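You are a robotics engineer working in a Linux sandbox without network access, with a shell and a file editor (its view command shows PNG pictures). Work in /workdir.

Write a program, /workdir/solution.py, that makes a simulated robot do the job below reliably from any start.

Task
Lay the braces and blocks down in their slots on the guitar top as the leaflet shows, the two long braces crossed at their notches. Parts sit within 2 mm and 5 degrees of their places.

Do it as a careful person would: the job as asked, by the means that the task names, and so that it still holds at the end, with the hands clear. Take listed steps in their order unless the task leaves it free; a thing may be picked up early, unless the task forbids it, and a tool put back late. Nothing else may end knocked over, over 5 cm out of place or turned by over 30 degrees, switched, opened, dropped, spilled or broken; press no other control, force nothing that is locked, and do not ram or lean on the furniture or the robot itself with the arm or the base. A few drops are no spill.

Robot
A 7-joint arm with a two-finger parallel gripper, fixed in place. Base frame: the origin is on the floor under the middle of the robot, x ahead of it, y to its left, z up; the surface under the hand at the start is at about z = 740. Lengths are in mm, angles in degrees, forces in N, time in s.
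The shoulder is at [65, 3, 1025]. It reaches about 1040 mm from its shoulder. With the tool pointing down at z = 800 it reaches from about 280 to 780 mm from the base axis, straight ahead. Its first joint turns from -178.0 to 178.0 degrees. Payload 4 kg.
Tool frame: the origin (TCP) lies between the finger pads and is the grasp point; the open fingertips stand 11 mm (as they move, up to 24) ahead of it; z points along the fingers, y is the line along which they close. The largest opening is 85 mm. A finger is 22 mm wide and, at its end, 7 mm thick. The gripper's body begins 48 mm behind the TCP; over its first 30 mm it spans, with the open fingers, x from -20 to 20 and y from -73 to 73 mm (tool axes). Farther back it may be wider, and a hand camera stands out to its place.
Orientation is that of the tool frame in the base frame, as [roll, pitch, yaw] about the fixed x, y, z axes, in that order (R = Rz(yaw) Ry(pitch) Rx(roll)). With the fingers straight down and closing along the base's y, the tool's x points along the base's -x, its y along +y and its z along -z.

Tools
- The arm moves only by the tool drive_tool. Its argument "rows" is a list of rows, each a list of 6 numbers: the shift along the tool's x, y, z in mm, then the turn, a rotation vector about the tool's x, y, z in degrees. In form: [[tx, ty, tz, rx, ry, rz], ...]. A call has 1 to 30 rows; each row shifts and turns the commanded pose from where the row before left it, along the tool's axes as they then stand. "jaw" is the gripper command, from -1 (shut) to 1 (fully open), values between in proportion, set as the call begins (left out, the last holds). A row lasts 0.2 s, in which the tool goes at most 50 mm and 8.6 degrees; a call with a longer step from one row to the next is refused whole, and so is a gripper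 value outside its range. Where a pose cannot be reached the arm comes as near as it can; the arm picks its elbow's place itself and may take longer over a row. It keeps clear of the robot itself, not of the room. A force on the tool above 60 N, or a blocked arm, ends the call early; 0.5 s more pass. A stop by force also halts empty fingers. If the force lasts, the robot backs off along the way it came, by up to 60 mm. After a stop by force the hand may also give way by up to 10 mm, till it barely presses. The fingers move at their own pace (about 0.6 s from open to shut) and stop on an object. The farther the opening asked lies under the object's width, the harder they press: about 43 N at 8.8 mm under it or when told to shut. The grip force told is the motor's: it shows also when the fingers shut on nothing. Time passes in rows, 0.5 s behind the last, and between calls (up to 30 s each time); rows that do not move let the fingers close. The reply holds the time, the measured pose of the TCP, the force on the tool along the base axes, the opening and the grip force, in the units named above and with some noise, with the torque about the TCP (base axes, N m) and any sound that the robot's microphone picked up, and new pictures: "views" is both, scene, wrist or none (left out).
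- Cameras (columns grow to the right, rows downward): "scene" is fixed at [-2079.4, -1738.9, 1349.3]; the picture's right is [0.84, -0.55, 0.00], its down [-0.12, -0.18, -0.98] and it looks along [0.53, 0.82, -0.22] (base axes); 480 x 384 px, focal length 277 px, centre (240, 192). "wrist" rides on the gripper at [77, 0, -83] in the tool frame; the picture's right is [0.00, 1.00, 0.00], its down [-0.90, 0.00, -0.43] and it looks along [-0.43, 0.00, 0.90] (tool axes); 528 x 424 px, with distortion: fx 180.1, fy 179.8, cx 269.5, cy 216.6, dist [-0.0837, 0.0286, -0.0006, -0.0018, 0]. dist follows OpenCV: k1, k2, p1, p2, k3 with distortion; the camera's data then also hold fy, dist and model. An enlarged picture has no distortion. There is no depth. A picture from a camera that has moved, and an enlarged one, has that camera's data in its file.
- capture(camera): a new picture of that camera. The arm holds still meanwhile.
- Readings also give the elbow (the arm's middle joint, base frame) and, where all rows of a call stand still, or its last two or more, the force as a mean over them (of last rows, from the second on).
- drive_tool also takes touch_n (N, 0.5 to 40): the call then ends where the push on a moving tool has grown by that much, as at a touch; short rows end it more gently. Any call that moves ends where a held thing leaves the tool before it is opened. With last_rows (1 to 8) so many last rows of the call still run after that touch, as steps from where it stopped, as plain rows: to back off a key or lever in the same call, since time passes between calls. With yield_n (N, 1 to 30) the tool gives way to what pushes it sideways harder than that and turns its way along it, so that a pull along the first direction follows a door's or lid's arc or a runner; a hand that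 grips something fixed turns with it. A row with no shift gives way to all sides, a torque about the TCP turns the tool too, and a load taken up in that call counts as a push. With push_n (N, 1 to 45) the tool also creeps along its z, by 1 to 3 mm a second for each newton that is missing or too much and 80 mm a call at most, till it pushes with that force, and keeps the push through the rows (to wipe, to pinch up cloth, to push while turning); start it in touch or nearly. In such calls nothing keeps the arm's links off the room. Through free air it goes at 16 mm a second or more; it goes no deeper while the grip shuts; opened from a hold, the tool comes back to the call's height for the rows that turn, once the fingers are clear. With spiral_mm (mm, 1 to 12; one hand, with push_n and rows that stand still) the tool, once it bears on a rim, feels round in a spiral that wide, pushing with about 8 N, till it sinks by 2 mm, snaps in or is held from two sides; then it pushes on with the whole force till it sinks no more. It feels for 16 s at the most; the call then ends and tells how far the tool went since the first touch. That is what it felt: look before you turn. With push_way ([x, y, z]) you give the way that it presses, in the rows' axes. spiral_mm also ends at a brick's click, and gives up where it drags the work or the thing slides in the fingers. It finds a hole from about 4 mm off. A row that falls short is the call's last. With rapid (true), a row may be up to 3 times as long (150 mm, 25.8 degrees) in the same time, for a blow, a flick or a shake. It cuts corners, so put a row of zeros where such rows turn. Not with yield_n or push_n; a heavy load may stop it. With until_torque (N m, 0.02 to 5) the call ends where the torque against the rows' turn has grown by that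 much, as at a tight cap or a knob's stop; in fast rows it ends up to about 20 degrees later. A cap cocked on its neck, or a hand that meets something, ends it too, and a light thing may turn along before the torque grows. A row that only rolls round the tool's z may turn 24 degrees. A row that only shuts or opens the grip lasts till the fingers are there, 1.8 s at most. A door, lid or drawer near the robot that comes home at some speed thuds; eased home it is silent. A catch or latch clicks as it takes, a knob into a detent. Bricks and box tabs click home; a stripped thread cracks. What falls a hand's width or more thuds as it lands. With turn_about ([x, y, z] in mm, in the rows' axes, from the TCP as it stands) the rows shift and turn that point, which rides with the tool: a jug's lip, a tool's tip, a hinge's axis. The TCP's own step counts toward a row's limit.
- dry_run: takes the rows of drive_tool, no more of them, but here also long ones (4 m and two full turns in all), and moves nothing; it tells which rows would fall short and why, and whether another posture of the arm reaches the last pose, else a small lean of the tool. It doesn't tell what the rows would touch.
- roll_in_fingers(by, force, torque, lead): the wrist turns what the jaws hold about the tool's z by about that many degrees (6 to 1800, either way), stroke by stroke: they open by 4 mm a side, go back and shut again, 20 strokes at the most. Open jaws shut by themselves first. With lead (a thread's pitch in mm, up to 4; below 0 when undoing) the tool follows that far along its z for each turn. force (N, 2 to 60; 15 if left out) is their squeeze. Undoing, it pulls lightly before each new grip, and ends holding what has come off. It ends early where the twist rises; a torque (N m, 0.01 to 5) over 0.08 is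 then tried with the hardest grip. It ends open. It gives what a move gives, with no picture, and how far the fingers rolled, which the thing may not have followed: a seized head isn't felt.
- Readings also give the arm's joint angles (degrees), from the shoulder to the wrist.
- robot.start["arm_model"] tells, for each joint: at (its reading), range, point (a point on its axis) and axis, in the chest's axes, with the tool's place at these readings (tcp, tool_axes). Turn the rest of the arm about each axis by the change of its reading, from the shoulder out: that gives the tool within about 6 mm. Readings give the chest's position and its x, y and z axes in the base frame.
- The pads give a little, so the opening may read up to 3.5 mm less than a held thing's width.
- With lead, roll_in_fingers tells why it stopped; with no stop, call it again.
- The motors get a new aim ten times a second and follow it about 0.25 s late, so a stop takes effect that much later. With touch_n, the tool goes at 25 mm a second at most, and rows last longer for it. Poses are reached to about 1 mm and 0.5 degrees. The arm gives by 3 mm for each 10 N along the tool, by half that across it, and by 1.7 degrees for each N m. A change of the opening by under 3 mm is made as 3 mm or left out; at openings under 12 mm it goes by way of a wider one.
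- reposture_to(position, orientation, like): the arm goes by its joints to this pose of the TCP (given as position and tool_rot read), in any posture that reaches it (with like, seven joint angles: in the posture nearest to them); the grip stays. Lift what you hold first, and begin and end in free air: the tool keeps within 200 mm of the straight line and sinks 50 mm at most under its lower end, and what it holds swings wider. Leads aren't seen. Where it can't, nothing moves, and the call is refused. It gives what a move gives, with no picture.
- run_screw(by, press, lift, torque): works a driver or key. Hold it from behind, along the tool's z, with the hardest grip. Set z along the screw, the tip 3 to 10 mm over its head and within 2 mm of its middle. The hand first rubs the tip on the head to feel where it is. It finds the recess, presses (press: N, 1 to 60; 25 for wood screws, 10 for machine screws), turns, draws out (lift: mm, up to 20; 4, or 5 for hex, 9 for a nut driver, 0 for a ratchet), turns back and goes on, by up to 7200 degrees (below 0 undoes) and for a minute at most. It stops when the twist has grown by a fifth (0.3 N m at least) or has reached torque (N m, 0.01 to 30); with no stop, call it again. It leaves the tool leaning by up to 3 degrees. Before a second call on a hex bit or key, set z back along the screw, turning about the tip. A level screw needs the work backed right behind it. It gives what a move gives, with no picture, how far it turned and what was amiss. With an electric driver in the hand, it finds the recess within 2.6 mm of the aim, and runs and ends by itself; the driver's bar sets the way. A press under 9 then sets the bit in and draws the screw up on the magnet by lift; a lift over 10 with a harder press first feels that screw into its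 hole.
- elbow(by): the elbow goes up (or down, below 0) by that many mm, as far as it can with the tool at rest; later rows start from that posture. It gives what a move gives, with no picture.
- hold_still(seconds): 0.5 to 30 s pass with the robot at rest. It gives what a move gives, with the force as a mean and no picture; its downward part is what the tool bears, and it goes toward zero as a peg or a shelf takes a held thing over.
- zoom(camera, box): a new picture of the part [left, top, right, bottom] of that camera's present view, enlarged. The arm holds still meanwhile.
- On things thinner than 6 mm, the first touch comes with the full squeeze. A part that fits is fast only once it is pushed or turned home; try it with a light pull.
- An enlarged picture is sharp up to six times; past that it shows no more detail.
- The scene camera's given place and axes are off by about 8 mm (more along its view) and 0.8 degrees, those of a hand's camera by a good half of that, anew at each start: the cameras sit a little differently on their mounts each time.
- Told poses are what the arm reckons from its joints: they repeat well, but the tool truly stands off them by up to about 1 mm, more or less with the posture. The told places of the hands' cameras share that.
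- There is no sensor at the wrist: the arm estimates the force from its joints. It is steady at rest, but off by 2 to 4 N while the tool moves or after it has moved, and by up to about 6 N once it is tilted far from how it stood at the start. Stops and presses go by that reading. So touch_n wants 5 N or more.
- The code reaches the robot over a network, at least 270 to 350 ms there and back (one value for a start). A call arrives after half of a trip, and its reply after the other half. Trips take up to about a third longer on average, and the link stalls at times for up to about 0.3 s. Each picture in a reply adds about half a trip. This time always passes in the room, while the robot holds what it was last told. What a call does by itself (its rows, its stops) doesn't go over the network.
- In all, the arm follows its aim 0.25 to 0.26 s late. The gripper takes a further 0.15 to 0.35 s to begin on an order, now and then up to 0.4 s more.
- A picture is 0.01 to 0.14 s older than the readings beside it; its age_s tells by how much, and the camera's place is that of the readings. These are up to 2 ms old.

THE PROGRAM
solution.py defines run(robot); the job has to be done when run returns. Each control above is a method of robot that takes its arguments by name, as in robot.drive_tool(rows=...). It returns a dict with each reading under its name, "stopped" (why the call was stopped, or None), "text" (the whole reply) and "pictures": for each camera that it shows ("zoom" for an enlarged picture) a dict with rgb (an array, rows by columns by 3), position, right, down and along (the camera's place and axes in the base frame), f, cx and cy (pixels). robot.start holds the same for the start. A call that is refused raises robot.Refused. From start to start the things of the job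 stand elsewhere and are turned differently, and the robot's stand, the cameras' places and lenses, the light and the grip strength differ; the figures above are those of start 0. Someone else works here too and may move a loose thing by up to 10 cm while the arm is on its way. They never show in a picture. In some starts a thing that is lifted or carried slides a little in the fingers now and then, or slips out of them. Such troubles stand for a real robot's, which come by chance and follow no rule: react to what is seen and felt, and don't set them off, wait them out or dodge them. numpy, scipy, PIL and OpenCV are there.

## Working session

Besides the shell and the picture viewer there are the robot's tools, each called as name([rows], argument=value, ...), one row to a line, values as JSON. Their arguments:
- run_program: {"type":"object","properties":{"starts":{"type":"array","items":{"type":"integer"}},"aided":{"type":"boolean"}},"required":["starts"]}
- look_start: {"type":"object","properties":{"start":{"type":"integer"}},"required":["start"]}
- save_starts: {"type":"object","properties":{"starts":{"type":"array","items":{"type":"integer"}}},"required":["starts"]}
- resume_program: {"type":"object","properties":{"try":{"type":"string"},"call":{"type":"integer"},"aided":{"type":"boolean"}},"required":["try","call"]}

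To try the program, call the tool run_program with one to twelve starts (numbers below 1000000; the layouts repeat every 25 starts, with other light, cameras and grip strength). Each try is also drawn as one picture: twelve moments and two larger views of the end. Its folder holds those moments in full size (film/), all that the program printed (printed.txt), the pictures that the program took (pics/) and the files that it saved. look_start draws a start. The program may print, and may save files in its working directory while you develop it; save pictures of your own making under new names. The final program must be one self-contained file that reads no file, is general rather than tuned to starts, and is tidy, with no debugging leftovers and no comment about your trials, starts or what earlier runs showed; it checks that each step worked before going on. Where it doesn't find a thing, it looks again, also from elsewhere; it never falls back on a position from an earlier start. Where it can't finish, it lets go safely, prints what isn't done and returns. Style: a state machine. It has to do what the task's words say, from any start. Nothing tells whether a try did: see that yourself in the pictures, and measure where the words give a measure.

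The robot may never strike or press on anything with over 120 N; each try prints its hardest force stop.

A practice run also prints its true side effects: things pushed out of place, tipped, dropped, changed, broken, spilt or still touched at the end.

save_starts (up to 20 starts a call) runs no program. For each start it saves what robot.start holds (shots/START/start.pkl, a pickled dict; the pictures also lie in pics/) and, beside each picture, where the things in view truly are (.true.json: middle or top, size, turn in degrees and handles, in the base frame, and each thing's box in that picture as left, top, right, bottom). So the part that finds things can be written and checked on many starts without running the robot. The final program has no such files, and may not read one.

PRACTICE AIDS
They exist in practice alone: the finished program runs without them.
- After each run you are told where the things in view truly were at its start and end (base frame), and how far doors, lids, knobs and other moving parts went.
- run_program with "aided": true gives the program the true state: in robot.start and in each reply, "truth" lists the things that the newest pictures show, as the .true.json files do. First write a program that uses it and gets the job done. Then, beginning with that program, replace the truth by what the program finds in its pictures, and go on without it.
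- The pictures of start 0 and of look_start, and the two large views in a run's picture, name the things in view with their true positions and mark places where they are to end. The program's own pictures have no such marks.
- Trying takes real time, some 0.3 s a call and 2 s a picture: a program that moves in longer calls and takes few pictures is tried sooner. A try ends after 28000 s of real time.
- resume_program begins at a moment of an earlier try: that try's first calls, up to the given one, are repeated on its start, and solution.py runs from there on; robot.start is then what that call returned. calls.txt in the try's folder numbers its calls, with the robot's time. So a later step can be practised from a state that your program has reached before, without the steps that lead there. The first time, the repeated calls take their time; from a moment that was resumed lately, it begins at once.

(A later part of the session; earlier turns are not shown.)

```bash
cd /workdir/runs; head -c 1500 082_start158/calls.txt; echo; ls 082_start158/pics | wc -l; ls 082_start124/pics | wc -l; ls 082_start129/pics | wc -l; ls 082_start97/pics | wc -l; ls 082_start158/pics | head; cat ../dev/mk.sh; cat ../dev/odd.sh; sed -n 268,485p ../dev/p6_job.py
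```

```text
1 1.8 s drive_tool
2 8.1 s reposture_to
3 8.4 s zoom
4 11.1 s drive_tool
5 11.6 s zoom
6 15.9 s drive_tool
7 16.3 s zoom
8 19.6 s drive_tool
9 19.9 s zoom
10 23.9 s drive_tool
11 24.3 s zoom
12 27.6 s drive_tool
13 28.1 s zoom
14 33.6 s drive_tool
15 37.2 s drive_tool
16 39.2 s drive_tool
17 41.2 s drive_tool
18 44.0 s drive_tool
19 44.4 s zoom
20 47.0 s drive_tool
21 47.4 s zoom
22 49.5 s drive_tool
23 49.9 s zoom
24 52.6 s drive_tool
25 53.0 s zoom
26 56.2 s drive_tool
27 56.6 s zoom
28 59.2 s drive_tool
29 59.5 s zoom
30 61.6 s drive_tool
31 61.9 s zoom
32 64.5 s drive_tool
33 64.9 s zoom
34 83.8 s drive_tool
35 84.1 s zoom
36 85.6 s drive_tool
37 89.0 s drive_tool
38 90.1 s drive_tool
39 91.2 s drive_tool
40 93.0 s drive_tool
41 99.0 s drive_tool
42 103.5 s drive_tool
43 104.7 s drive_tool
44 106.6 s drive_tool
45 108.5 s drive_tool
46 113.9 s drive_tool
47 114.2 s zoom
48 115.6 s drive_tool
49 119.1 s drive_tool
50 120.4 s drive_tool
51 121.4 s drive_tool
52 123.3 s drive_tool
53 130.3 s drive_tool
54 134.8 s drive_tool
55 136.6 s drive_tool
56 138.5 s drive_tool
57 140.6 s drive_tool
58 146.7 s drive_tool
59 147.0 s zoom
60 148.3 s drive_tool
61 151.7 s drive_tool
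62 152.8 s drive_tool
63 153.9 s drive_tool
64 155.9 s drive_tool
65 157.9 s drive_tool
66 159.8 s drive_tool
67 165.8 s drive_tool
68 166.2 s zoom
69 168.5 s drive_tool
70 168.8 s zoom
71 175.1 s drive_tool
72 175.5 s zoom
73 176.9 s drive_tool
74 180.5 s drive_tool
75 181.5 s drive_tool
76 182.6 s drive_tool
386
284
302
222
000_scene.json
000_scene.png
000_wrist.json
000_wrist.png
004_zoom.json
004_zoom.png
006_zoom.json
006_zoom.png
009_zoom.json
009_zoom.png
cd /workdir/dev; cat p1_geo.py p2_vis.py p2b_fit.py p3_arm.py p4_scene.py $(ls p5_plan.py p6_job.py 2>/dev/null) > lib.py
cat lib.py devlog.py > ../solution.py
#!/bin/sh
./hh.sh "$@" | grep -v "|rim [-0-9.]* |lower\( s[02]:[-0-9.]*\)* |home [-0-9.]* ok[-0-9.]*\( |read_notch\)\?$" | grep -v "^ |find_template |calibrate$" | sed 's/|review\( ok[-0-9.]*\)*/|review/'
        return views

    # -------------------------------------------------------------- states: getting to know the bench
    def find_template(self):
        arm = self.arm
        attempt, arm.colour_gains = self.count("the template was not found", 8), np.ones(3)
        patch = blue_patch(arm.view(self.robot.start["pictures"]["wrist"]))
        x, y = (1, 0) if patch is None else patch.mean(0) - arm.shoulder[:2]
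        side = np.degrees(np.arctan2(y, x)) + (0, 0, 45, -45, 90, -90, 20, -20)[attempt - 1]
        self.retreat(side)
        view = arm.look(box=[0, 0, *PICTURE_SIZE])
        patch = blue_patch(view)
        if patch is None:
            return self.find_template
        guess = pose((*cv2.minAreaRect(patch)[0], BENCH_Z), side)
        self.seat = place_template(view, guess, 60, np.arange(-180, 180, 4.0))
        arm.colour_gains = Scene(self.seat).colour_gains(view)
        log('gains', arm.colour_gains.round(2))
        return self.calibrate

    def calibrate(self):
        arm, views = self.arm, []
        for station in board_stations(self.seat):
            arm.move(station, jaw=1)
            views.append(arm.look(box=[100, 70, 430, 335]))
        board, marks = template_marks(views, self.seat)
        found = calibrate(views, board, marks, BENCH_Z)
        if found is None:
            return self.find_template
        over_mat = hand(apply(found[0], (60, 45, MAT_TOP + tip_length(0))), heading(board))
        arm.move(raised(over_mat, 60), raised(over_mat, 15), jaw=-1)
        touched = arm.feel(raised(over_mat, -10), 9) and arm.feel(raised(over_mat, -10), 9)
        level = arm.tool[2, 3] - tip_length(0) - MAT_TOP
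        arm.move(raised(over_mat, 120))
        found = calibrate(views, board, marks, level) if touched and abs(level - BENCH_Z) < 5 else None
        if found is None:
            return self.find_template
        log('level', level, found[1].round(2))
        self.scene, arm.mount_error = Scene(found[0]), found[1]
        self.planner = Planner(arm, self.scene)
        return self.survey

    def survey(self):
        arm, scene, views = self.arm, self.scene, []
        again = self.count("parts were not found where they had been seen", 40) - 1
        sway = np.array([np.sin(2.4 * again), np.sin(1.3 * again)]) * (30, 25)
        for x, y, lean in OVER_BENCH:
            target = apply(scene.board, (x + sway[0], y + sway[1], 0))
            station = self.within_reach(aimed(target, heading(scene.board), lean, 330))
            if scene.bounds is None or views:
                arm.move(station, jaw=1)
            else:
                self.travel(station)
                arm.set_jaws(85, 3)
            views.append(arm.look(box=[45, 0, 485, 353]))
        if scene.leaflet is None:
            scene.map_bench(views)
        scene.drop_moved(views)
        scene.find_parts(views, fallen=again > 0)
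        self.bench_views, self.surveyed = views, again > 0
        log('found', len(scene.loose), [p.kind[:6] + f' {p.pose[2, 2]:.2f}' for p in scene.loose if p.doubt == 'stance'], dump=dict(views=views, scene=scene))
        return self.choose

    def search(self):
        """Look for missing parts on the template, and in odd poses on the bench."""
        scene, slot, self.surveyed = self.scene, self.next_slot(), False
        views = self.bench_views + self.board_views(board_stations(scene.board))
        in_its_slot = SHAPES[SLOTS[slot][0]].dark, self.seat_of(slot)[:3, 3]
        traces = scene.traces(views, 3)[:3] + [in_its_slot] + scene.traces(views, 1)[:2]
        log('   traces', [(d, p.round()) for d, p in traces])
        for dark, place in traces:
            if any(SHAPES[kind].dark == dark for kind in scene.missing()):
                self.look_round(dark, place, [], 0.7 if self.searches < 4 else 0.5)
        return self.choose

    # -------------------------------------------------------------- states: taking a part
    def choose(self):
        """Settle whatever is in doubt or astray, before the next slot has its turn."""
        scene = self.scene
        self.count("the work does not get on", 400)
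        self.part = next((p for p in scene.loose if p.doubt == "stance"), None)
        if self.part is not None:
            return self.examine
        self.searches = self.searches + 1 if scene.missing() else 0
        if 0 < self.searches <= 6:
            return self.search if self.surveyed else self.survey
        self.slot = self.next_slot()
        self.part = next((p for p in scene.loose if scene.on_board(p.solid())), None)
        if self.part is not None:
            return self.clear_template
        if self.unchecked:
            return self.check
        if self.review_due:
            return self.review
        return self.finish if self.slot is None else self.select

    def select(self):
        """Pick the part for the slot, and what to do with it.  A failed crossing puts the lower brace in doubt."""
        scene, kind = self.scene, SLOTS[self.slot][0]
        if kind == UPPER and self.crossed:
            self.crossed = False
            scene.unlay(self.slot - 1)
            return self.choose
        standing = [p for p in scene.loose if p.level and p.pose[2, 2] > 0.5]
        parts = [p for p in standing if p.kind == kind and p.doubt is None]
        for purpose in (LAY, MOVE) if parts else ():
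            options = [(*self.planner.grasp(p, purpose, self.seat_of(self.slot)), p) for p in parts]
            _, self.grasp, self.part = min(options, key=lambda option: option[0])
            if self.grasp is not None and len(self.planner.failed) != 2:
                log('SLOT', self.slot, kind, 'cost', round(_, 1), [round(float(v)) for v in self.grasp[1:-1]], purpose[:4], np.round(hand_angles(inv(self.part.pose) @ self.grasp.tool)))
                return self.approach
        if parts:
            return self.make_room
        for part in scene.loose:
            if part.kind == kind or (kind, part.kind) == (UPPER, LOWER):
                self.part = part
                if part.doubt == "notch" or part not in standing:
                    return self.read_notch if part in standing else self.stand_up
        self.count(f"the {kind} was not found", 2)
        scene.loose.clear()
        self.searches = 0
        return self.choose

    def examine(self):
        """Look closely, from two sides, at a part that has been disturbed."""
        scene, part = self.scene, self.part
        if scene.on_board(part.solid()):
            scene.loose.remove(part)
            self.look_round(part.shape.dark, part.middle, [(part.kind, part.pose)])
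            return self.choose
        views = [self.look_at(part.solid(), margin=35) for _ in self.visit_sides(part, 10 + 0.3 * part.shape.length)]
        scene.loose.remove(part)
        scene.drop_moved(views)
        known = len(scene.loose)
        scene.find_parts(views, fallen=True, close=True)
        if part.doubt == "stance" and part.kind in scene.missing():
            T, _, truth = scene.judge([scene.evidence(view) for view in views], part.kind, part.pose)
            if truth > 0.7:
                scene.add(part.kind, T, None)
        log('examined', [(p.kind, p.pose[2, :3].round(2), (p.middle - part.middle).round()) for p in scene.loose[known:]], dump=dict(views=views, scene=scene))
        return self.choose

    def read_notch(self):
        """Tell the long braces and their ends apart, by a slanting look at the middle."""
        part, scene = self.part, self.scene
        for _ in self.visit_sides(part):
            view = self.look_at(apply(part.pose, corners((-45, -5, 0), (45, 5, 16))))
            _, unknown, _, bare = scene.evidence(view, part)
            T, _ = fit_part([(view, unknown)], LOWER, part.pose, (FIXED, 4, FIXED, FIXED, FIXED, 2), (4, 2))
            options = [(kind, T @ pose(yaw=turn)) for kind in (LOWER, UPPER) for turn in (0, 180)]
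            masks = [view.paint_part(*option) for option in options]
            notches = [np.any(masks, 0) & ~mask for mask in masks]
            open_share = [(notch & bare).sum() / max(notch.sum(), 1) for notch in notches]
            log('   notch', np.round(open_share, 2), dump=dict(views=[view], scene=scene, pose=T))
            second, best = np.argsort(open_share)[-2:]
            if open_share[best] > open_share[second] + 0.25:
                (part.kind, part.pose), part.doubt = options[best], None
                return self.choose
        self.count("the long braces cannot be told apart", 6)
        scene.loose.remove(part)
        return self.choose

    def approach(self):
        """Look at the part from over it, and come down round it."""
        arm = self.arm
        self.count(f"the {SLOTS[self.slot][0]} would not go into slot {self.slot + 1}", 24)
        self.planner.failed.append(self.grasp.tool)
        change = self.sight(self.grasp.tool, self.grasp.opening)
        if change is None:
            self.planner.failed.pop()
            return self.choose
        deeper = self.grasp.purpose == LAY and self.part.kind != PLATE and self.tries["empty grips", self.slot] > 1
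        tool = raised(change @ self.grasp.tool, -1.0 * deeper)
        arm.move(raised(tool, ABOVE - 12))
        if arm.descend(tool, (7, 4, 0)):
            arm.feel(tool, 7, 3)
        log('   down', untwist(inv(tool) @ arm.tool).round(2), arm.reply["stopped"])
        if arm.tool[2, 3] < tool[2, 3] + 1.5:
            off_its_rest = self.part.kind == PLATE and not self.scene.rested(PLATE, self.part.pose)
            return self.feel_ground if off_its_rest or self.scene.on_board(self.part.middle) else self.grip
        points = apply(inv(arm.tool) @ self.part.pose, self.part.shape.points)
        deep_enough = points[np.abs(points[:, 0]) < FINGER_HALF, 2].min(initial=99) < tip_length(self.grasp.width) - 4
        arm.move(raised(arm.tool, 0.8 if deep_enough else ABOVE))
        self.part.doubt = None if deep_enough else "stance"
        return self.grip if deep_enough else self.choose

    def feel_ground(self):
        """Feel what a thin or stray part lies on, so that the fingertips close just over that."""
        arm, grasp = self.arm, self.grasp
        if arm.feel(raised(arm.tool, -3), 7, 1):
            growth = tip_length(grasp.width) - tip_length(grasp.opening)
            arm.move(raised(arm.tool, growth + (0.6 if grasp.purpose == LAY else 0.0)))
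        return self.grip

    def grip(self):
        arm, part, grasp = self.arm, self.part, self.grasp
        arm.set_jaws(0, 3)
        log('   grip', arm.opening, arm.reply["gripper_force"], arm.reply["force"])
        held, axis = squared(inv(arm.tool) @ part.pose, part.shape, arm.opening)
        width = part.shape.size[axis] if grasp.purpose == MOVE else grasp.width
        widest = min(width + (6 if grasp.purpose == MOVE else 2), grasp.opening - 2)
        if not max(width - 3.5, 1.0) < arm.opening < widest:
            self.tries["empty grips", self.slot] += 1
            self.let_go(grasp.opening)
            part.doubt = "stance"
            return self.choose
        self.planner.failed.clear()
        self.grasp, self.held, self.sightings, self.surveyed = grasp._replace(width=width), held, 0, False
        if grasp.purpose != LAY:
            return self.set_down
        self.held = held @ pose(yaw=90 * (axis == 0))
        self.measure_held(self.look_at(part.solid()), (2, 1.5, 1))
        return self.carry

    # -------------------------------------------------------------- states: laying it
    def carry(self):
        """Bring the part beside its slot, and see both in one picture."""
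        arm, part = self.arm, self.part
```

```bash
cd /workdir/runs; python3 - <<'E'
import glob,cv2,numpy as np
fs=sorted(glob.glob('082_start158/pics/*_zoom.png'))
print(len(fs))
T={int(l.split()[0]):float(l.split()[1]) for l in open('082_start158/calls.txt') if l[0].isdigit()}
ims=[]
for f in fs:
    im=cv2.resize(cv2.imread(f),(130,104),interpolation=cv2.INTER_AREA); n=f.split('/')[-1].split('_')[0]
    cv2.putText(im,n,(2,12),0,0.45,(0,0,255),1); ims.append(im)
ims=ims[14:]
while len(ims)%14: ims.append(ims[0]*0)
cv2.imwrite('/tmp/s158.png',np.vstack([np.hstack(ims[i:i+14]) for i in range(0,len(ims),14)]))
E
```

```text
191
```

View /tmp/s158.png

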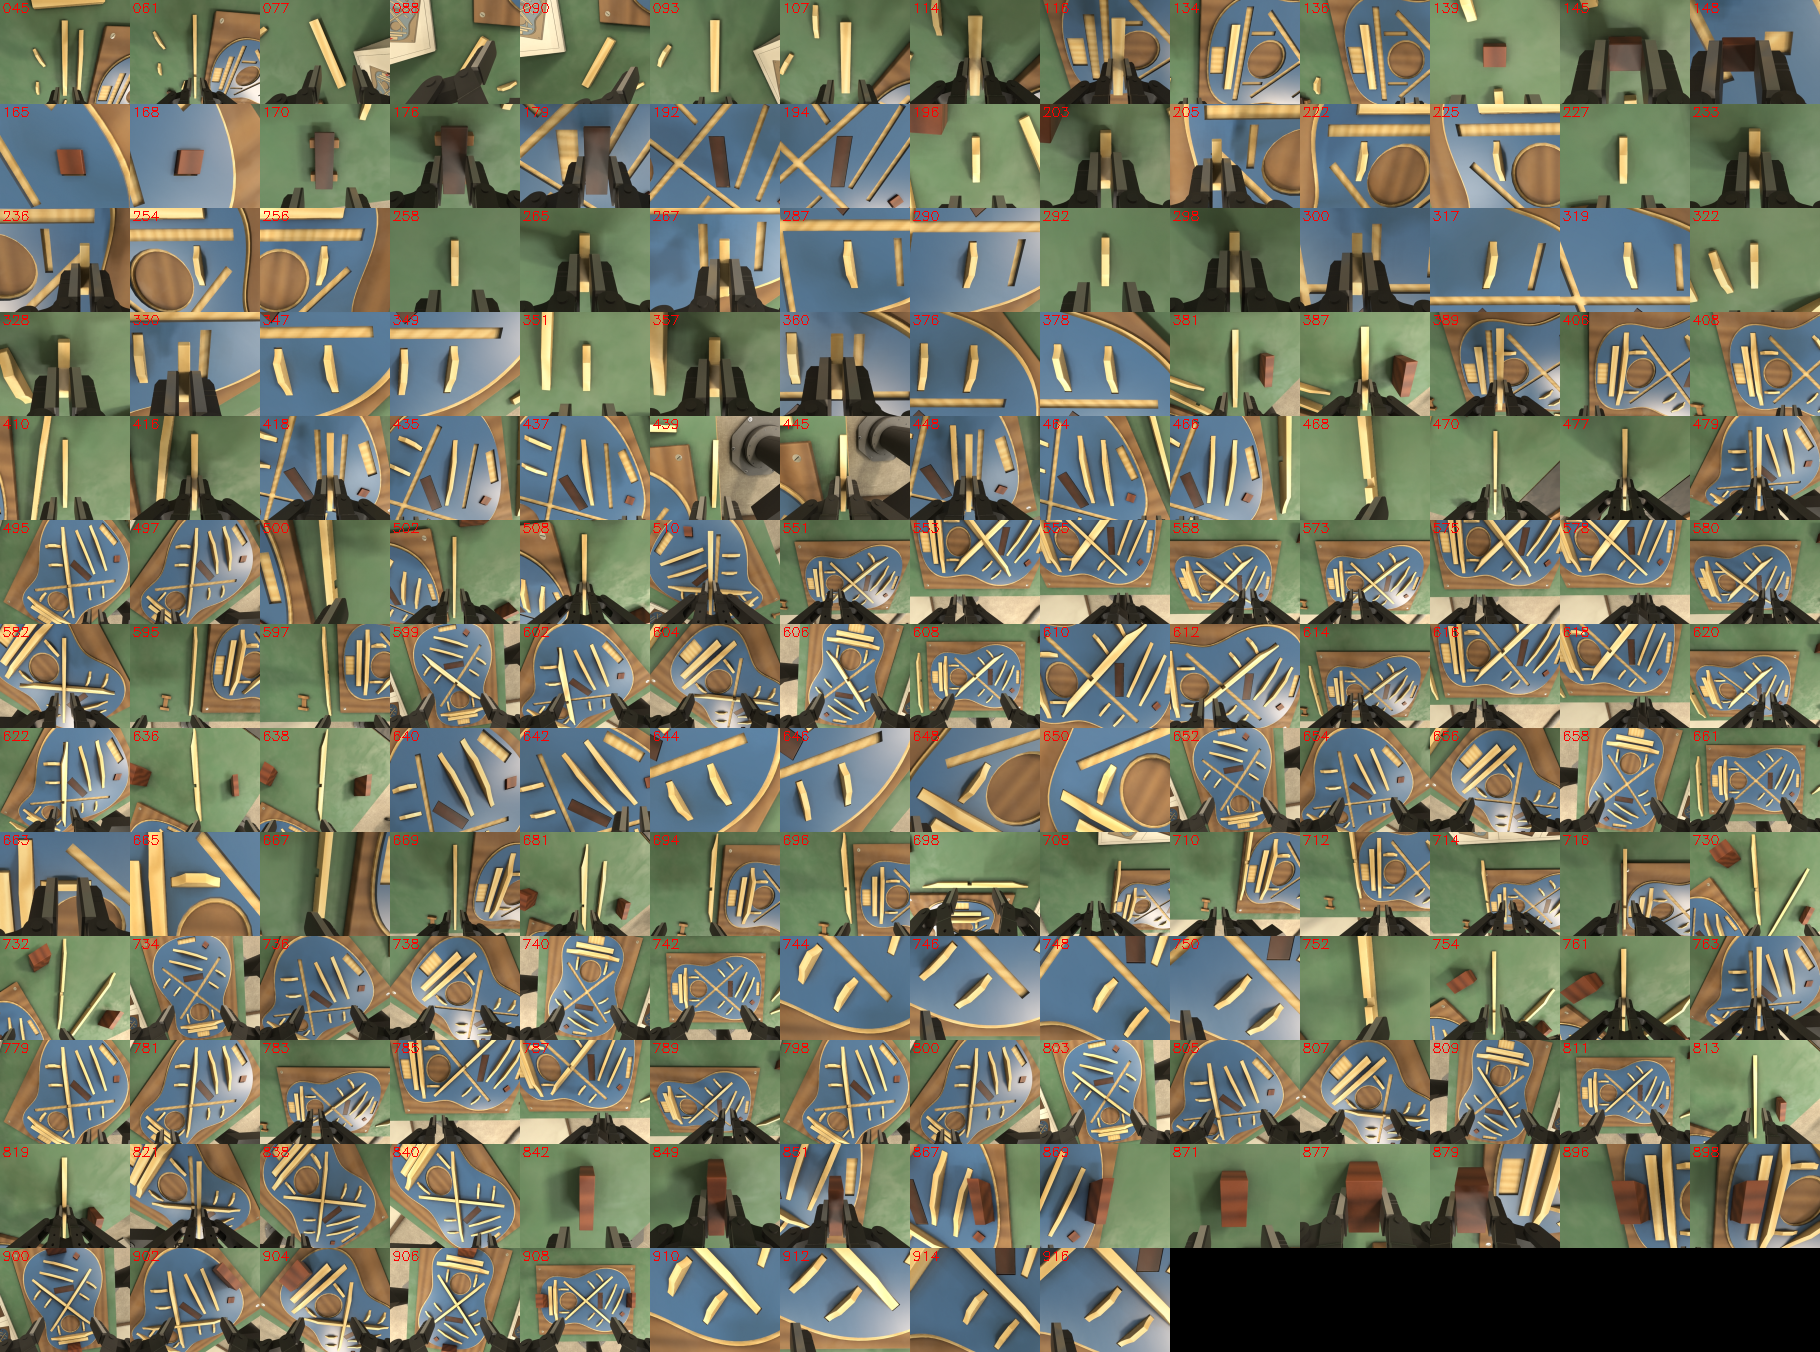

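```bash
cd /workdir/runs; cat > ../dev/sheet.py <<'E'
import glob,cv2,numpy as np,sys
def sheet(run,out,lo=0,hi=9999,w=130,cols=14):
    fs=[f for f in sorted(glob.glob(f'/workdir/runs/{run}/pics/*_zoom.png')) if lo<=int(f.split('/')[-1].split('_')[0])<=hi]
    ims=[]
    for f in fs:
        im=cv2.resize(cv2.imread(f),(w,int(w*.8)),interpolation=cv2.INTER_AREA); n=f.split('/')[-1].split('_')[0]
        cv2.putText(im,n,(2,12),0,0.45,(0,0,255),1); ims.append(im)
    while len(ims)%cols: ims.append(ims[0]*0)
    cv2.imwrite(out,np.vstack([np.hstack(ims[i:i+cols]) for i in range(0,len(ims),cols)]))
if __name__=='__main__': sheet(sys.argv[1],sys.argv[2],*map(int,sys.argv[3:]))
E
python3 ../dev/sheet.py 082_start158 /tmp/a.png 495 553 440 4; python3 ../dev/sheet.py 082_start124 /tmp/b.png 40 9999 120 14;  python3 ../dev/sheet.py 082_start129 /tmp/c.png 40 9999 120 14; sed -n 470,520p 082_start158/calls.txt | tr '\n' ';'
```

```text
470 900.6 s drive_tool;471 906.0 s drive_tool;472 912.9 s drive_tool;473 914.5 s drive_tool;474 921.4 s drive_tool;475 923.5 s drive_tool;476 930.4 s drive_tool;477 937.1 s drive_tool;478 938.4 s drive_tool;479 940.2 s drive_tool;480 941.5 s drive_tool;481 946.8 s drive_tool;482 953.8 s drive_tool;483 955.5 s drive_tool;484 957.7 s drive_tool;485 959.2 s drive_tool;486 960.3 s drive_tool;487 962.1 s drive_tool;488 964.5 s drive_tool;489 967.1 s drive_tool;490 973.6 s drive_tool;491 975.6 s drive_tool;492 982.5 s drive_tool;493 985.2 s drive_tool;494 987.2 s drive_tool;495 988.3 s drive_tool;496 990.2 s drive_tool;497 992.1 s drive_tool;498 997.3 s drive_tool;499 997.6 s zoom;500 1000.2 s drive_tool;501 1000.5 s zoom;502 1003.2 s drive_tool;503 1003.6 s zoom;504 1006.3 s drive_tool;505 1006.7 s zoom;506 1017.7 s drive_tool;507 1018.8 s drive_tool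;508 1020.7 s drive_tool;509 1023.2 s drive_tool;510 1025.7 s drive_tool;511 1032.2 s drive_tool;512 1034.2 s drive_tool;513 1041.2 s drive_tool;514 1043.8 s drive_tool;515 1045.8 s drive_tool;516 1047.0 s drive_tool;517 1049.0 s drive_tool;518 1050.8 s drive_tool;519 1053.7 s drive_tool;520 1054.2 s zoom;
```

View /tmp/a.png

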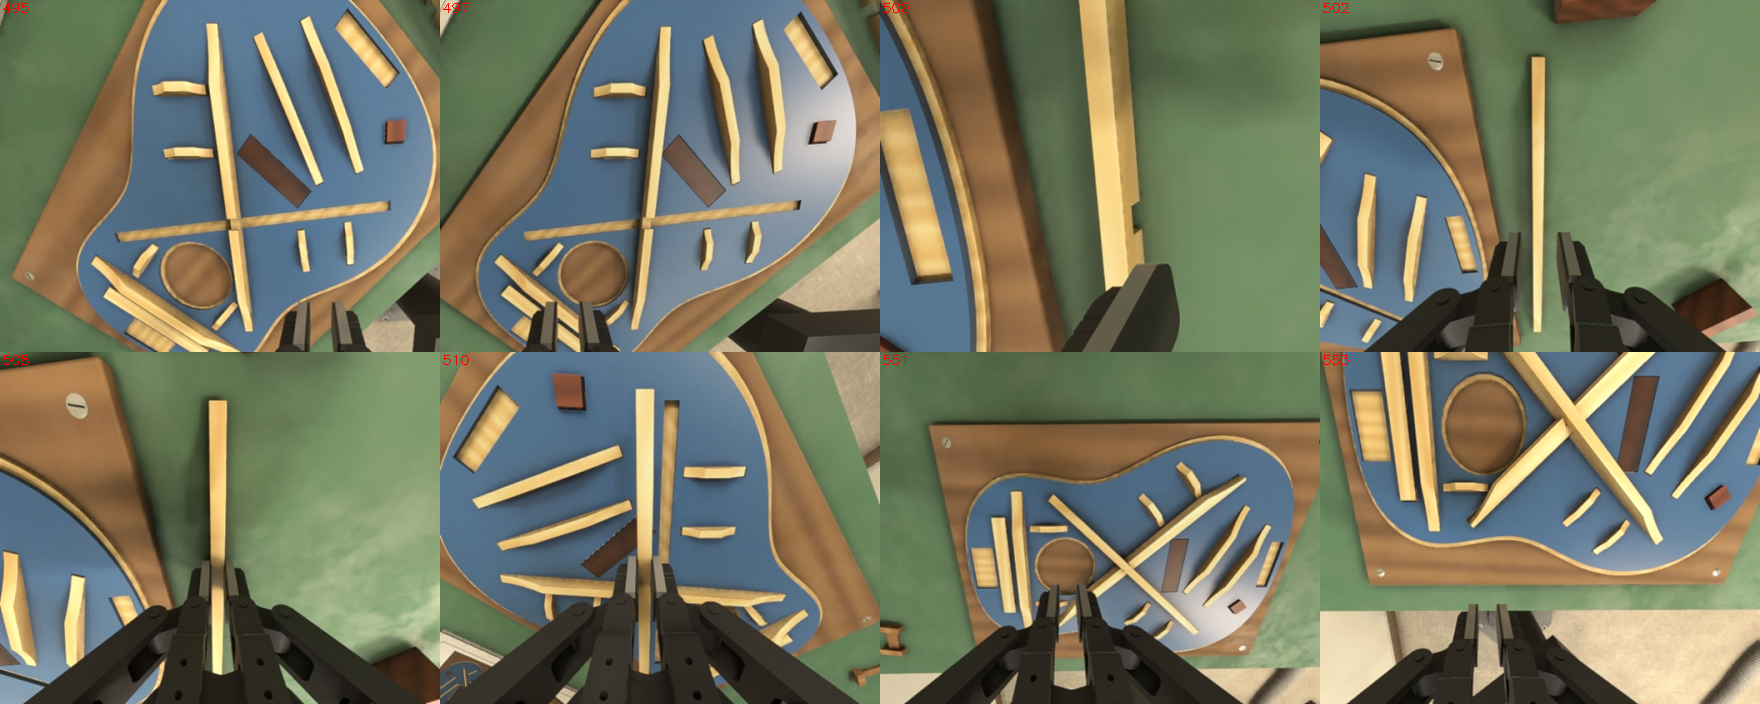

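View /tmp/b.png

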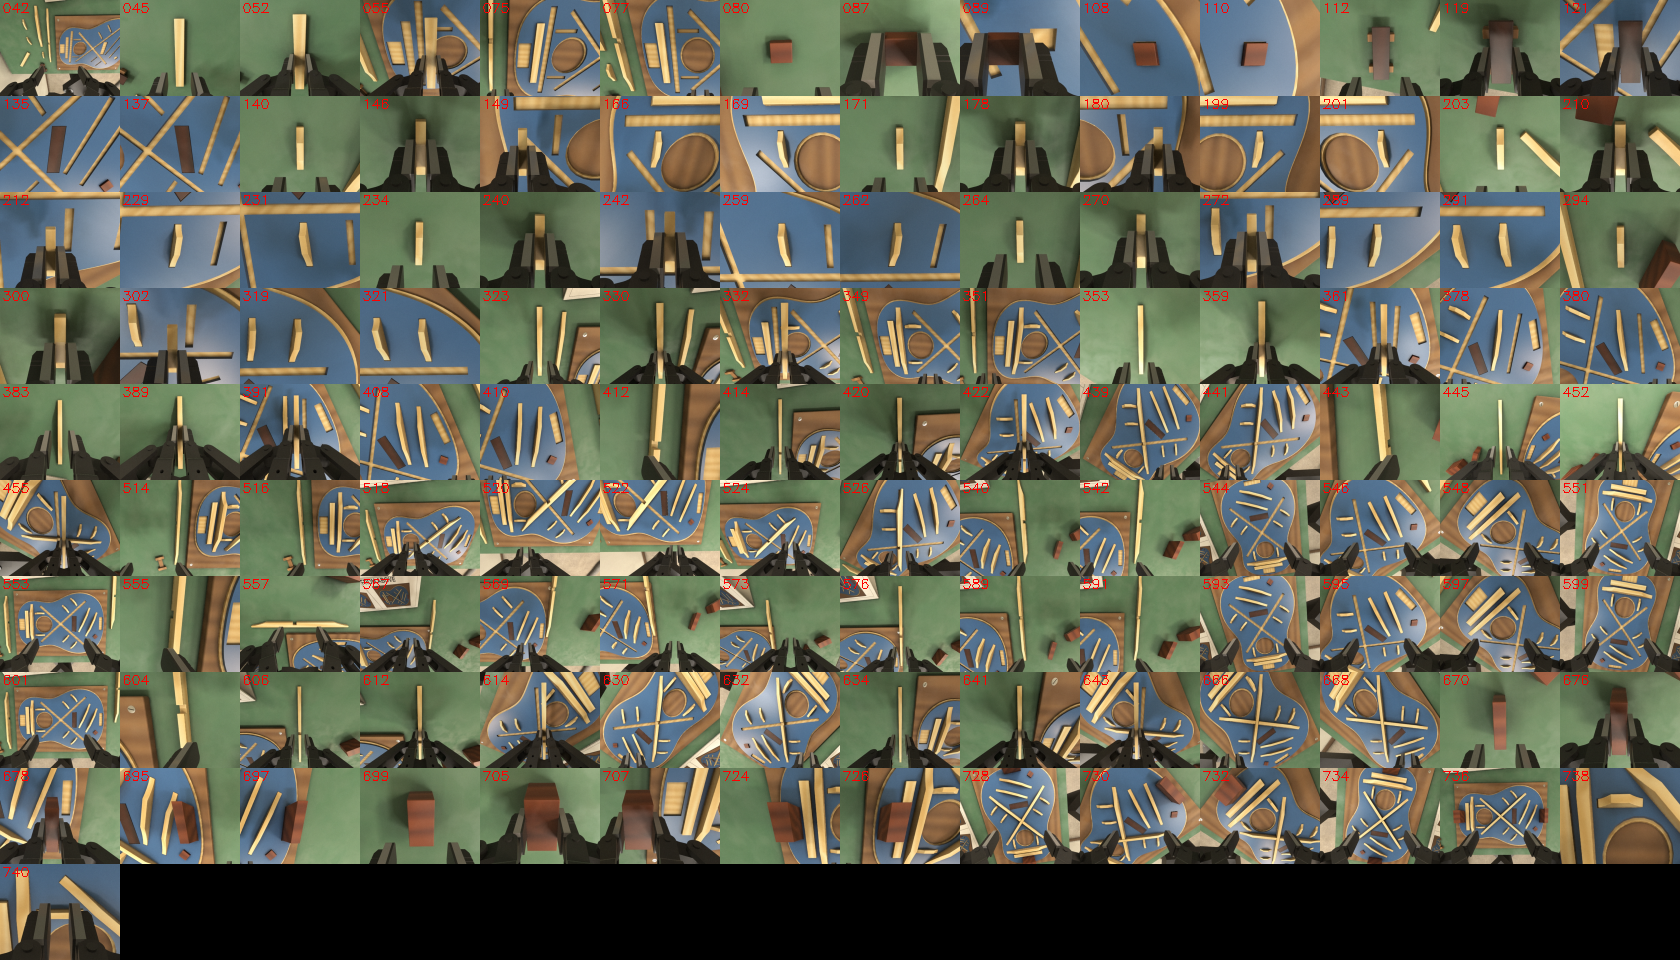

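View /tmp/c.png

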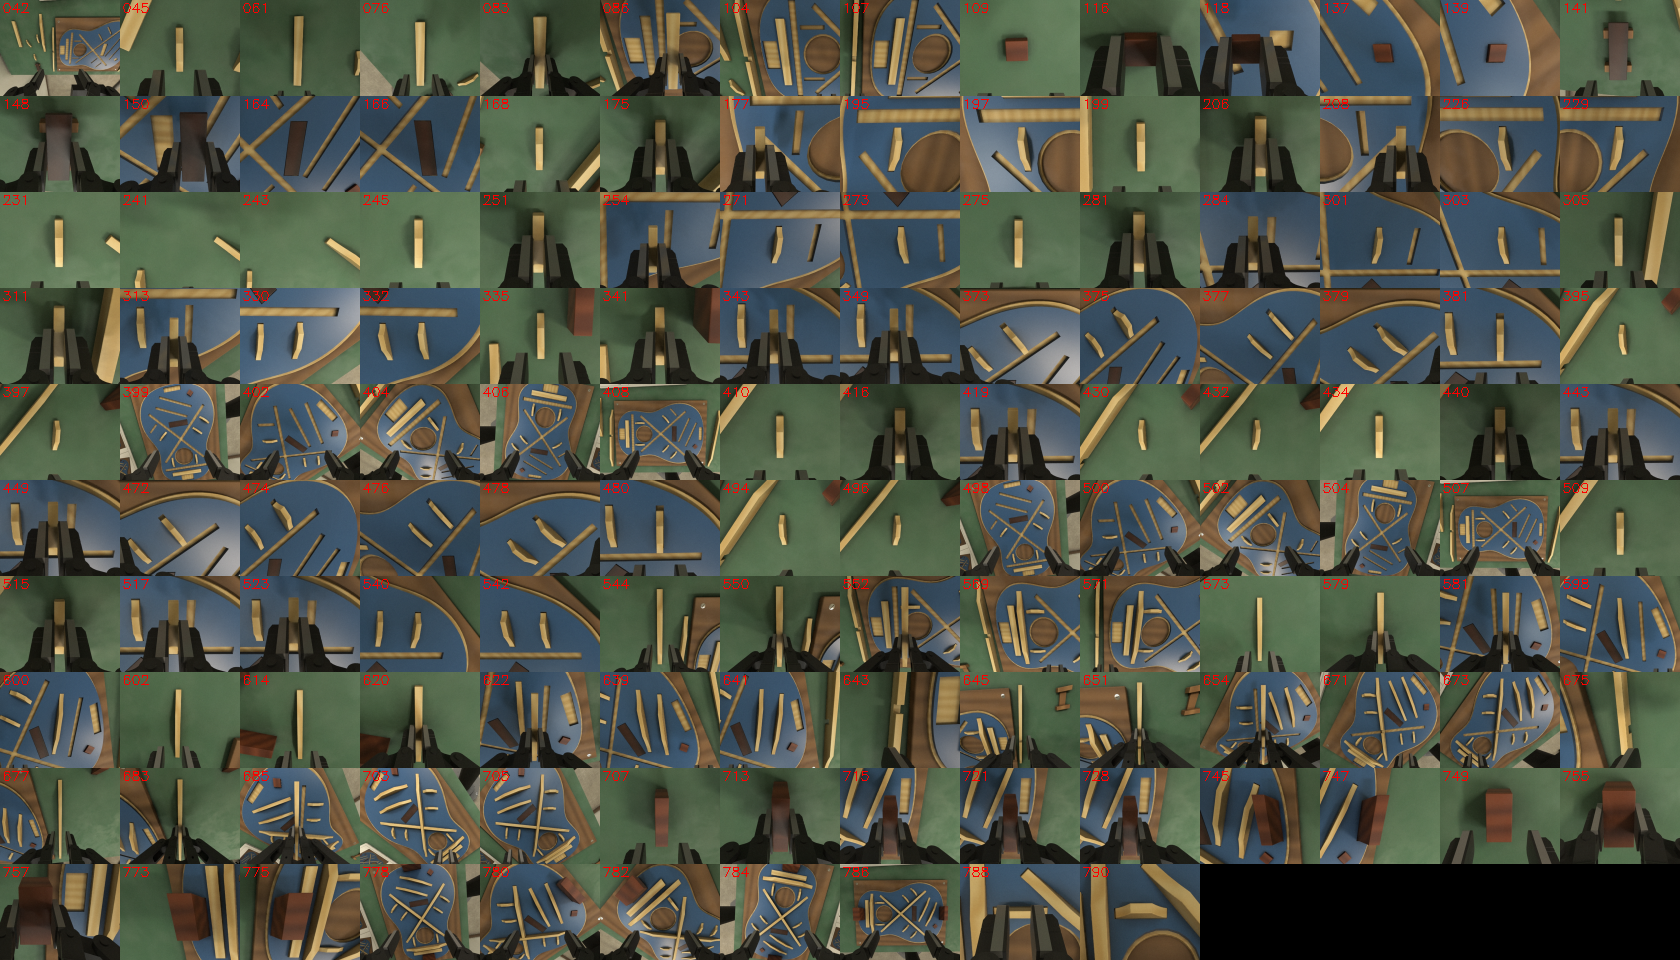

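```bash
cd /workdir/dev && sh mk.sh
```

```text
(no output)
```

run_program(starts=[158,124,129], aided=true)

```text
start 158: the program ran to its end; ended at 992 s after 534 calls; force stops 0; side effects: none; picture: runs/083_start158/film.png
truly, at the start (base frame, mm): long lower brace middle [152.0, 644.0, 748.0], turned 49.0 degrees; long upper brace middle [514.0, 265.0, 748.0], turned 39.0 degrees; thick brace middle [168.0, 719.0, 749.0], turned 47.0 degrees; tone bar middle [309.0, 195.0, 747.0], turned 130.0 degrees; tone bar middle [583.0, 266.0, 747.0], turned 52.0 degrees; short brace middle [614.0, 195.0, 745.0], turned 41.0 degrees; short brace middle [72.0, 623.0, 745.0], turned 27.0 degrees; short brace middle [589.0, 214.0, 745.0], turned 58.0 degrees; short brace middle [63.0, 726.0, 745.0], turned 40.0 degrees; short brace middle [682.0, 277.0, 745.0], turned 50.0 degrees; short brace middle [138.0, 777.0, 745.0], turned 72.0 degrees; flat strip middle [258.0, 805.0, 744.0], turned 140.0 degrees; neck block middle [677.0, 350.0, 760.0], turned -46.0 degrees; tail block middle [564.0, 65.0, 760.0], turned -8.0 degrees; bridge plate middle [-13.0, 619.0, 752.0], turned 35.0 degrees; square cleat middle [655.0, 231.0, 743.0], turned 126.0 degrees
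truly, at the end (base frame, mm): long lower brace middle [346.0, 451.0, 763.0], turned -3.0 degrees; long upper brace middle [331.0, 437.0, 763.0], turned -87.0 degrees; thick brace middle [236.0, 547.0, 764.0], turned 45.0 degrees; tone bar middle [431.0, 346.0, 762.0], turned -159.0 degrees; tone bar middle [423.0, 384.0, 762.0], turned 21.0 degrees; short brace middle [302.0, 334.0, 760.0], turned 3.0 degrees; short brace middle [297.0, 558.0, 760.0], turned 135.0 degrees; short brace middle [448.0, 480.0, 760.0], turned 87.0 degrees; short brace middle [297.0, 384.0, 760.0], turned 3.0 degrees; short brace middle [224.0, 484.0, 760.0], turned 135.0 degrees; short brace middle [398.0, 485.0, 760.0], turned 87.0 degrees; flat strip middle [218.0, 564.0, 759.0], turned 45.0 degrees; neck block middle [199.0, 584.0, 775.0], turned 45.0 degrees; tail block middle [467.0, 316.0, 775.0], turned 45.0 degrees; bridge plate middle [376.0, 405.0, 757.0], turned 45.0 degrees; square cleat middle [404.0, 290.0, 758.0], turned 90.0 degrees
All braces and blocks lie in their slots.

start 124: the program ran to its end; ended at 900 s after 504 calls; force stops 0; side effects: none; picture: runs/083_start124/film.png
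truly, at the start (base frame, mm): long upper brace middle [539.0, 169.0, 748.0], turned 51.0 degrees; tone bar middle [596.0, 12.0, 747.0], turned 90.0 degrees; tone bar middle [702.0, 412.0, 747.0], turned -30.0 degrees; short brace middle [570.0, 79.0, 745.0], turned 43.0 degrees; short brace middle [610.0, 176.0, 745.0], turned 49.0 degrees; short brace middle [730.0, 307.0, 745.0], turned 24.0 degrees; neck block middle [718.0, 119.0, 760.0], turned 166.0 degrees; tail block middle [623.0, 133.0, 760.0], turned 29.0 degrees; square cleat middle [728.0, 45.0, 743.0], turned -18.0 degrees
truly, at the end (base frame, mm): long lower brace middle [346.0, 380.0, 763.0], turned -3.0 degrees; long upper brace middle [331.0, 366.0, 763.0], turned -87.0 degrees; thick brace middle [236.0, 476.0, 764.0], turned 45.0 degrees; tone bar middle [422.0, 314.0, 762.0], turned 21.0 degrees; tone bar middle [431.0, 274.0, 762.0], turned 21.0 degrees; short brace middle [398.0, 414.0, 760.0], turned 87.0 degrees; short brace middle [297.0, 487.0, 760.0], turned 135.0 degrees; short brace middle [447.0, 410.0, 760.0], turned 87.0 degrees; short brace middle [224.0, 414.0, 760.0], turned 135.0 degrees; short brace middle [297.0, 313.0, 760.0], turned 3.0 degrees; short brace middle [302.0, 264.0, 760.0], turned 3.0 degrees; flat strip middle [219.0, 493.0, 759.0], turned 45.0 degrees; neck block middle [199.0, 513.0, 775.0], turned -135.0 degrees; tail block middle [467.0, 245.0, 775.0], turned 45.0 degrees; bridge plate middle [377.0, 335.0, 757.0], turned 45.0 degrees; square cleat middle [405.0, 219.0, 758.0], turned 0.0 degrees
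All braces and blocks lie in their slots.

start 129: the program ran to its end; ended at 1081 s after 585 calls; force stops 0; side effects: none; picture: runs/083_start129/film.png
truly, at the start (base frame, mm): long lower brace middle [531.0, 380.0, 748.0], turned 177.0 degrees; long upper brace middle [525.0, -133.0, 748.0], turned -9.0 degrees; thick brace middle [637.0, 434.0, 749.0], turned -1.0 degrees; tone bar middle [515.0, -346.0, 747.0], turned -118.0 degrees; tone bar middle [810.0, -102.0, 747.0], turned 91.0 degrees; short brace middle [534.0, -248.0, 745.0], turned 7.0 degrees; short brace middle [503.0, 507.0, 745.0], turned 6.0 degrees; short brace middle [555.0, -187.0, 745.0], turned -4.0 degrees; short brace middle [592.0, 526.0, 745.0], turned 25.0 degrees; short brace middle [666.0, -204.0, 745.0], turned -12.0 degrees; short brace middle [618.0, 466.0, 745.0], turned 5.0 degrees; flat strip middle [637.0, 578.0, 744.0], turned 179.0 degrees; neck block middle [710.0, -362.0, 760.0], turned -75.0 degrees; tail block middle [696.0, -245.0, 760.0], turned 166.0 degrees; bridge plate middle [422.0, 496.0, 752.0], turned 8.0 degrees; square cleat middle [420.0, -217.0, 743.0], turned -51.0 degrees
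truly, at the end (base frame, mm): long lower brace middle [563.0, 124.0, 763.0], turned -48.0 degrees; long upper brace middle [543.0, 124.0, 763.0], turned -132.0 degrees; thick brace middle [554.0, 270.0, 764.0], turned 0.0 degrees; tone bar middle [571.0, 23.0, 762.0], turned -24.0 degrees; tone bar middle [549.0, -11.0, 762.0], turned 156.0 degrees; short brace middle [481.0, 111.0, 760.0], turned -42.0 degrees; short brace middle [625.0, 111.0, 760.0], turned 42.0 degrees; short brace middle [605.0, 234.0, 760.0], turned 90.0 degrees; short brace middle [501.0, 234.0, 760.0], turned 90.0 degrees; short brace middle [657.0, 73.0, 760.0], turned 42.0 degrees; short brace middle [450.0, 73.0, 760.0], turned -42.0 degrees; flat strip middle [553.0, 294.0, 759.0], turned 180.0 degrees; neck block middle [553.0, 322.0, 775.0], turned 0.0 degrees; tail block middle [553.0, -57.0, 775.0], turned -180.0 degrees; bridge plate middle [554.0, 70.0, 757.0], turned 0.0 degrees; square cleat middle [492.0, -31.0, 758.0], turned -45.0 degrees
All braces and blocks lie in their slots.
```

```bash
cd /workdir && cp final_v5.py solution.py; cd dev; for s in 158 124 129; do echo == $s; ./odd.sh 083_start$s; done
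```

```text
== 158
 |find_template
8 gains [1.02 1. 1.02] |calibrate
41 level 739.6301376383095 [-3.12 -2.01 -2.56 -0.58 0.31 0.21] |survey
65 found 16 [] #1 |make_room look 1.0 #2 grip 12.0 |set_down -0.7 |make_room look 1.0 #3 grip 8.7 |set_down -1.1 |make_room look 1.0 #4 grip 15.9 |set_down -1.5
263 SLOT 2 bridge plate cost 3.0 [34, 22, 0, 0] lay [180. -0. 0] look 0.99 #13 grip 21.9 |lower 2.5 |home -0.0 ok0.2
756 notch [0.02 0.85 0.01 0.01] #53
807 notch [0.02 0.05 0.37 0.04] #58
807 SLOT 13 long upper brace cost 2.7 [21, 9, 0, 0] lay [-180. 0. -0] look 1.0 #59 grip 8.7 |cross p4.9 |lower s0:1.9 s0:0.1 |home 0.3 ok1.6
904 SLOT 15 neck block cost 0.6 [40, 28, 0, 0] lay [180. -0. -0] look 0.99 #67 grip 27.9 |rim -0.1 |lower s0:0.8 s0:0.3 |home 0.1 ok-1.1 |review check [-0.94 -0.53 0.45] 1.0 wrong 0 60 slot 4 end 3.3 5 ok-0.1 ok-0.1 ok0.4 ok-0.0 ok0.
== 124
 |find_template
12 gains [1.01 1. 1.01] |calibrate
43 level 739.3715739093514 [0.4 2.96 4.57 -0.06 -0.33 0.56] |survey
66 found 16 [] #1
180 SLOT 2 bridge plate cost 2.8 [34, 22, 0, 0] lay [-0. -0. -0] look 0.99 #10 grip 22.1 |lower 2.7 |home -0.0 ok-0.2
656 notch [0.88 0. 0.01 0.01] #50
705 notch [0.01 0.01 0.01 0.57] #55
705 SLOT 13 long upper brace cost 1.9 [21, 9, 0, 0] lay [0. -0. 0] look 1.0 #56 grip 8.8 |cross p7.9 p7.9 p4.4 |lower s0:0.9 s0:0.4 |home 0.3 ok0.4
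815 SLOT 15 neck block cost 0.1 [40, 28, 0, 0] lay [-180. -0. 0] look 0.99 #64 grip 27.9 |rim -0.0 |lower s0:1.6 s0:0.1 |home 0.0 ok-1.2 |review check [1.56 0.88 0.13] 1.0 wrong 6 65 slot 4 end 7.0 5 ok-0.1 ok1.7 ok1.1 ok1.2 ok-0.1 ok2
== 129
 |find_template
10 gains [1.03 1. 1.02] |calibrate
42 level 738.5639779610126 [-1.78 -3.62 4.86 0.18 0.06 0.45] |survey
67 found 16 [] #1 |make_room look 1.0 #2 grip 6.6 |set_down 0.2 |make_room look 1.0 #3 grip 16.4 |set_down -1.1
230 SLOT 2 bridge plate cost 2.9 [34, 22, 0, 0] lay [0. -0. 0] look 0.98 #12 grip 0.0
252 examined [bridge plate, [0, 0, 1], [-2, 29, -0]] #13
252 SLOT 2 bridge plate cost 2.9 [34, 22, 0, 0] lay [0. -0. 0] look 0.74 #14 grip 22.0 |lower 3.2 |home 0.1 ok-0.3
626 SLOT 10 tone bar cost 0.6 [20, 8, 0, 0] lay [180. -0. 0] look 1.0 #46 grip 8.0 |rim -0.3 |lower s0:2.7 s0:0.8 |home 0.1 ok0.0 |make_room look 1.0 #50 grip 8.0 |set_down -0.9
752 notch [0.11 0.86 0.13 0.13] #55
812 notch [0.01 0. 0.7 0.04] #60
812 SLOT 13 long upper brace cost 2.7 [21, 9, 0, 0] lay [180. 0. 0] look 1.0 #61 grip 9.1 |cross p4.8 |lower s0:1.9 s0:0.1 |home 0.2 ok0.3
908 SLOT 15 neck block cost 1.8 [40, 28, 12, 0] lay [180. 12. 0] look 0.99 #69 grip 28.0 |rim -3.7 |lift_off |rim 0.1 |lower s0:3.5 s2:3.4 s4:3.5 s5:3.1 s6:2.9 |lift_off |rim 2.6 -6.8 |lift_off |set_down 1.8
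1010 SLOT 15 neck block cost 0.2 [40, 28, 0, 0] lay [180. -0. 0] look 0.99 #74 grip 28.0 |rim -0.2 |lower s0:1.4 s0:0.3 |home 0.1 ok-1.3 |review |finish
```

```bash
cd /workdir/runs; python3 - <<'E'
import glob
for run,lo,hi in (('082_start158',495,553),('082_start124',439,518)):
    fs=sorted(glob.glob(run+'/pics/*_zoom.png')); C=[l.split() for l in open(run+'/calls.txt') if l[0].isdigit()]
    Z=[c for c in C if c[3]=='zoom']; print(len(fs),len(Z))
    sel=[(f.split('/')[-1][:3],c[0],c[1]) for f,c in zip(fs,Z) if lo<=int(f.split('/')[-1][:3])<=hi]; print(sel)
    a=[int(s[1]) for s in sel]
    print(' '.join(f"{c[0]}:{float(c[1])-float(C[i-1][1]):.1f}" for i,c in enumerate(C) if a[0]<=int(c[0])<=a[-1]))
E
grep -n "def feel" -A28 ../dev/p3_arm.py; grep -n "def trust" -A16 ../dev/p3_arm.py
```

```text
191 191
[('495', '446', '849.0'), ('497', '448', '852.2'), ('500', '450', '856.5'), ('502', '452', '859.8'), ('508', '458', '869.3'), ('510', '460', '875.5'), ('551', '499', '997.6'), ('553', '501', '1000.5')]
446:0.3 447:2.7 448:0.5 449:4.0 450:0.3 451:2.9 452:0.4 453:1.2 454:3.5 455:1.2 456:1.1 457:2.1 458:0.4 459:5.8 460:0.4 461:1.3 462:1.1 463:2.4 464:1.8 465:1.4 466:1.9 467:5.3 468:6.9 469:1.7 470:1.3 471:5.4 472:6.9 473:1.6 474:6.9 475:2.1 476:6.9 477:6.7 478:1.3 479:1.8 480:1.3 481:5.3 482:7.0 483:1.7 484:2.2 485:1.5 486:1.1 487:1.8 488:2.4 489:2.6 490:6.5 491:2.0 492:6.9 493:2.7 494:2.0 495:1.1 496:1.9 497:1.9 498:5.2 499:0.3 500:2.6 501:0.3
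140 140
[('439', '394', '704.4'), ('441', '396', '707.4'), ('443', '398', '712.0'), ('445', '400', '719.5'), ('452', '406', '728.3'), ('455', '409', '737.8'), ('514', '464', '916.0'), ('516', '466', '918.7'), ('518', '468', '924.8')]
394:0.4 395:2.6 396:0.4 397:4.2 398:0.4 399:7.1 400:0.4 401:1.2 402:3.5 403:1.0 404:1.0 405:1.8 406:0.3 407:7.3 408:1.8 409:0.4 410:1.3 411:1.1 412:2.2 413:2.2 414:1.2 415:1.0 416:2.3 417:1.2 418:1.0 419:2.1 420:1.3 421:1.8 422:5.2 423:6.8 424:2.1 425:1.2 426:5.3 427:6.8 428:2.1 429:6.8 430:2.0 431:6.8 432:6.8 433:1.3 434:1.2 435:1.8 436:5.3 437:1.2 438:5.2 439:6.8 440:2.1 441:6.8 442:2.0 443:6.8 444:6.9 445:1.2 446:1.2 447:2.0 448:1.2 449:5.3 450:6.9 451:2.1 452:6.8 453:2.1 454:6.8 455:6.9 456:1.2 457:1.0 458:3.4 459:4.7 460:1.1 461:1.9 462:1.8 463:2.3 464:0.3 465:2.4 466:0.3 467:5.7 468:0.4
107:    def feel(self, goal, force=6.0, step=2.0):
108-        """Creep to the goal, and tell whether a touch ended that."""
109-        return self.drive(self.path([goal], step), touch_n=force)
110-
111-    def unwind(self, T):
112-        """Go by the joints to T, into the posture with the elbow up and the wrist mid-range."""
113-        roll, pitch, yaw = Rotation.from_matrix(T[:3, :3]).as_euler("xyz", degrees=True)
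114-        like = [self.bearing(T), 15, 0, 85, 0, 75, float(self.joints(T)[2])]
115-        self.note(self.robot.reposture_to(position=T[:3, 3].tolist(), orientation=[roll, pitch, yaw], like=like))
116-        self.command = self.tool
117-
118-    # -------------------------------------------------------------- pictures
119-    def view(self, picture):
120-        """The picture as a view without colour cast.  The camera's told place may lie ahead of the mount's."""
121-        place = np.array(picture["position"]) - self.camera_ahead * np.array(picture["along"])
122-        rgb = np.asarray(picture["rgb"], float)
123-        overexposed = np.clip((rgb - 235) / 20, 0, 1)
124-        rgb = np.minimum(rgb * (self.colour_gains + overexposed * np.maximum(1 - self.colour_gains, 0)), 255)
125-        return View(dict(picture, rgb=rgb, position=place), self.opening, self.mount_error)
126-
127-    def look(self, points=None, box=None):
128-        """An enlarged picture that takes in these points, or this box of the camera's view."""
129-        if points is not None:
130-            lens = self.view(dict(self.robot.start["pictures"]["wrist"], rgb=np.zeros((2, 2, 3))))
131-            pixels = lens.project(points, self.tool @ MOUNT @ twist(self.mount_error))
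132-            box = np.r_[pixels.min(0), pixels.max(0)]
133-        size = np.array(PICTURE_SIZE, float)
134-        low, high = np.clip(box[:2], 0, size), np.clip(box[2:], 0, size)
135-        half = size * np.clip(((high - low) / size).max(), 1 / 6, 1) / 2
92:    def trust(self, share):
93-        """Take that share of the difference between command and reading for a lasting one."""
94-        self.command = self.command @ twist(share * untwist(inv(self.command) @ self.tool))
95-
96-    def descend(self, goal, heights):
97-        """Come down on the goal by stages, averaging out the arm's errors.  Tells of a touch."""
98-        for stage, height in enumerate(heights):
99-            if self.feel(raised(goal, height), 7, 5):
100-                return True
101-            self.trust(max(1 / (stage + 1), 0.4))
102-        return False
103-
104-    def set_jaws(self, opening, rows=2):
105-        self.drive([self.command] * rows, jaw=jaw_for(opening))
106-
107-    def feel(self, goal, force=6.0, step=2.0):
108-        """Creep to the goal, and tell whether a touch ended that."""
```

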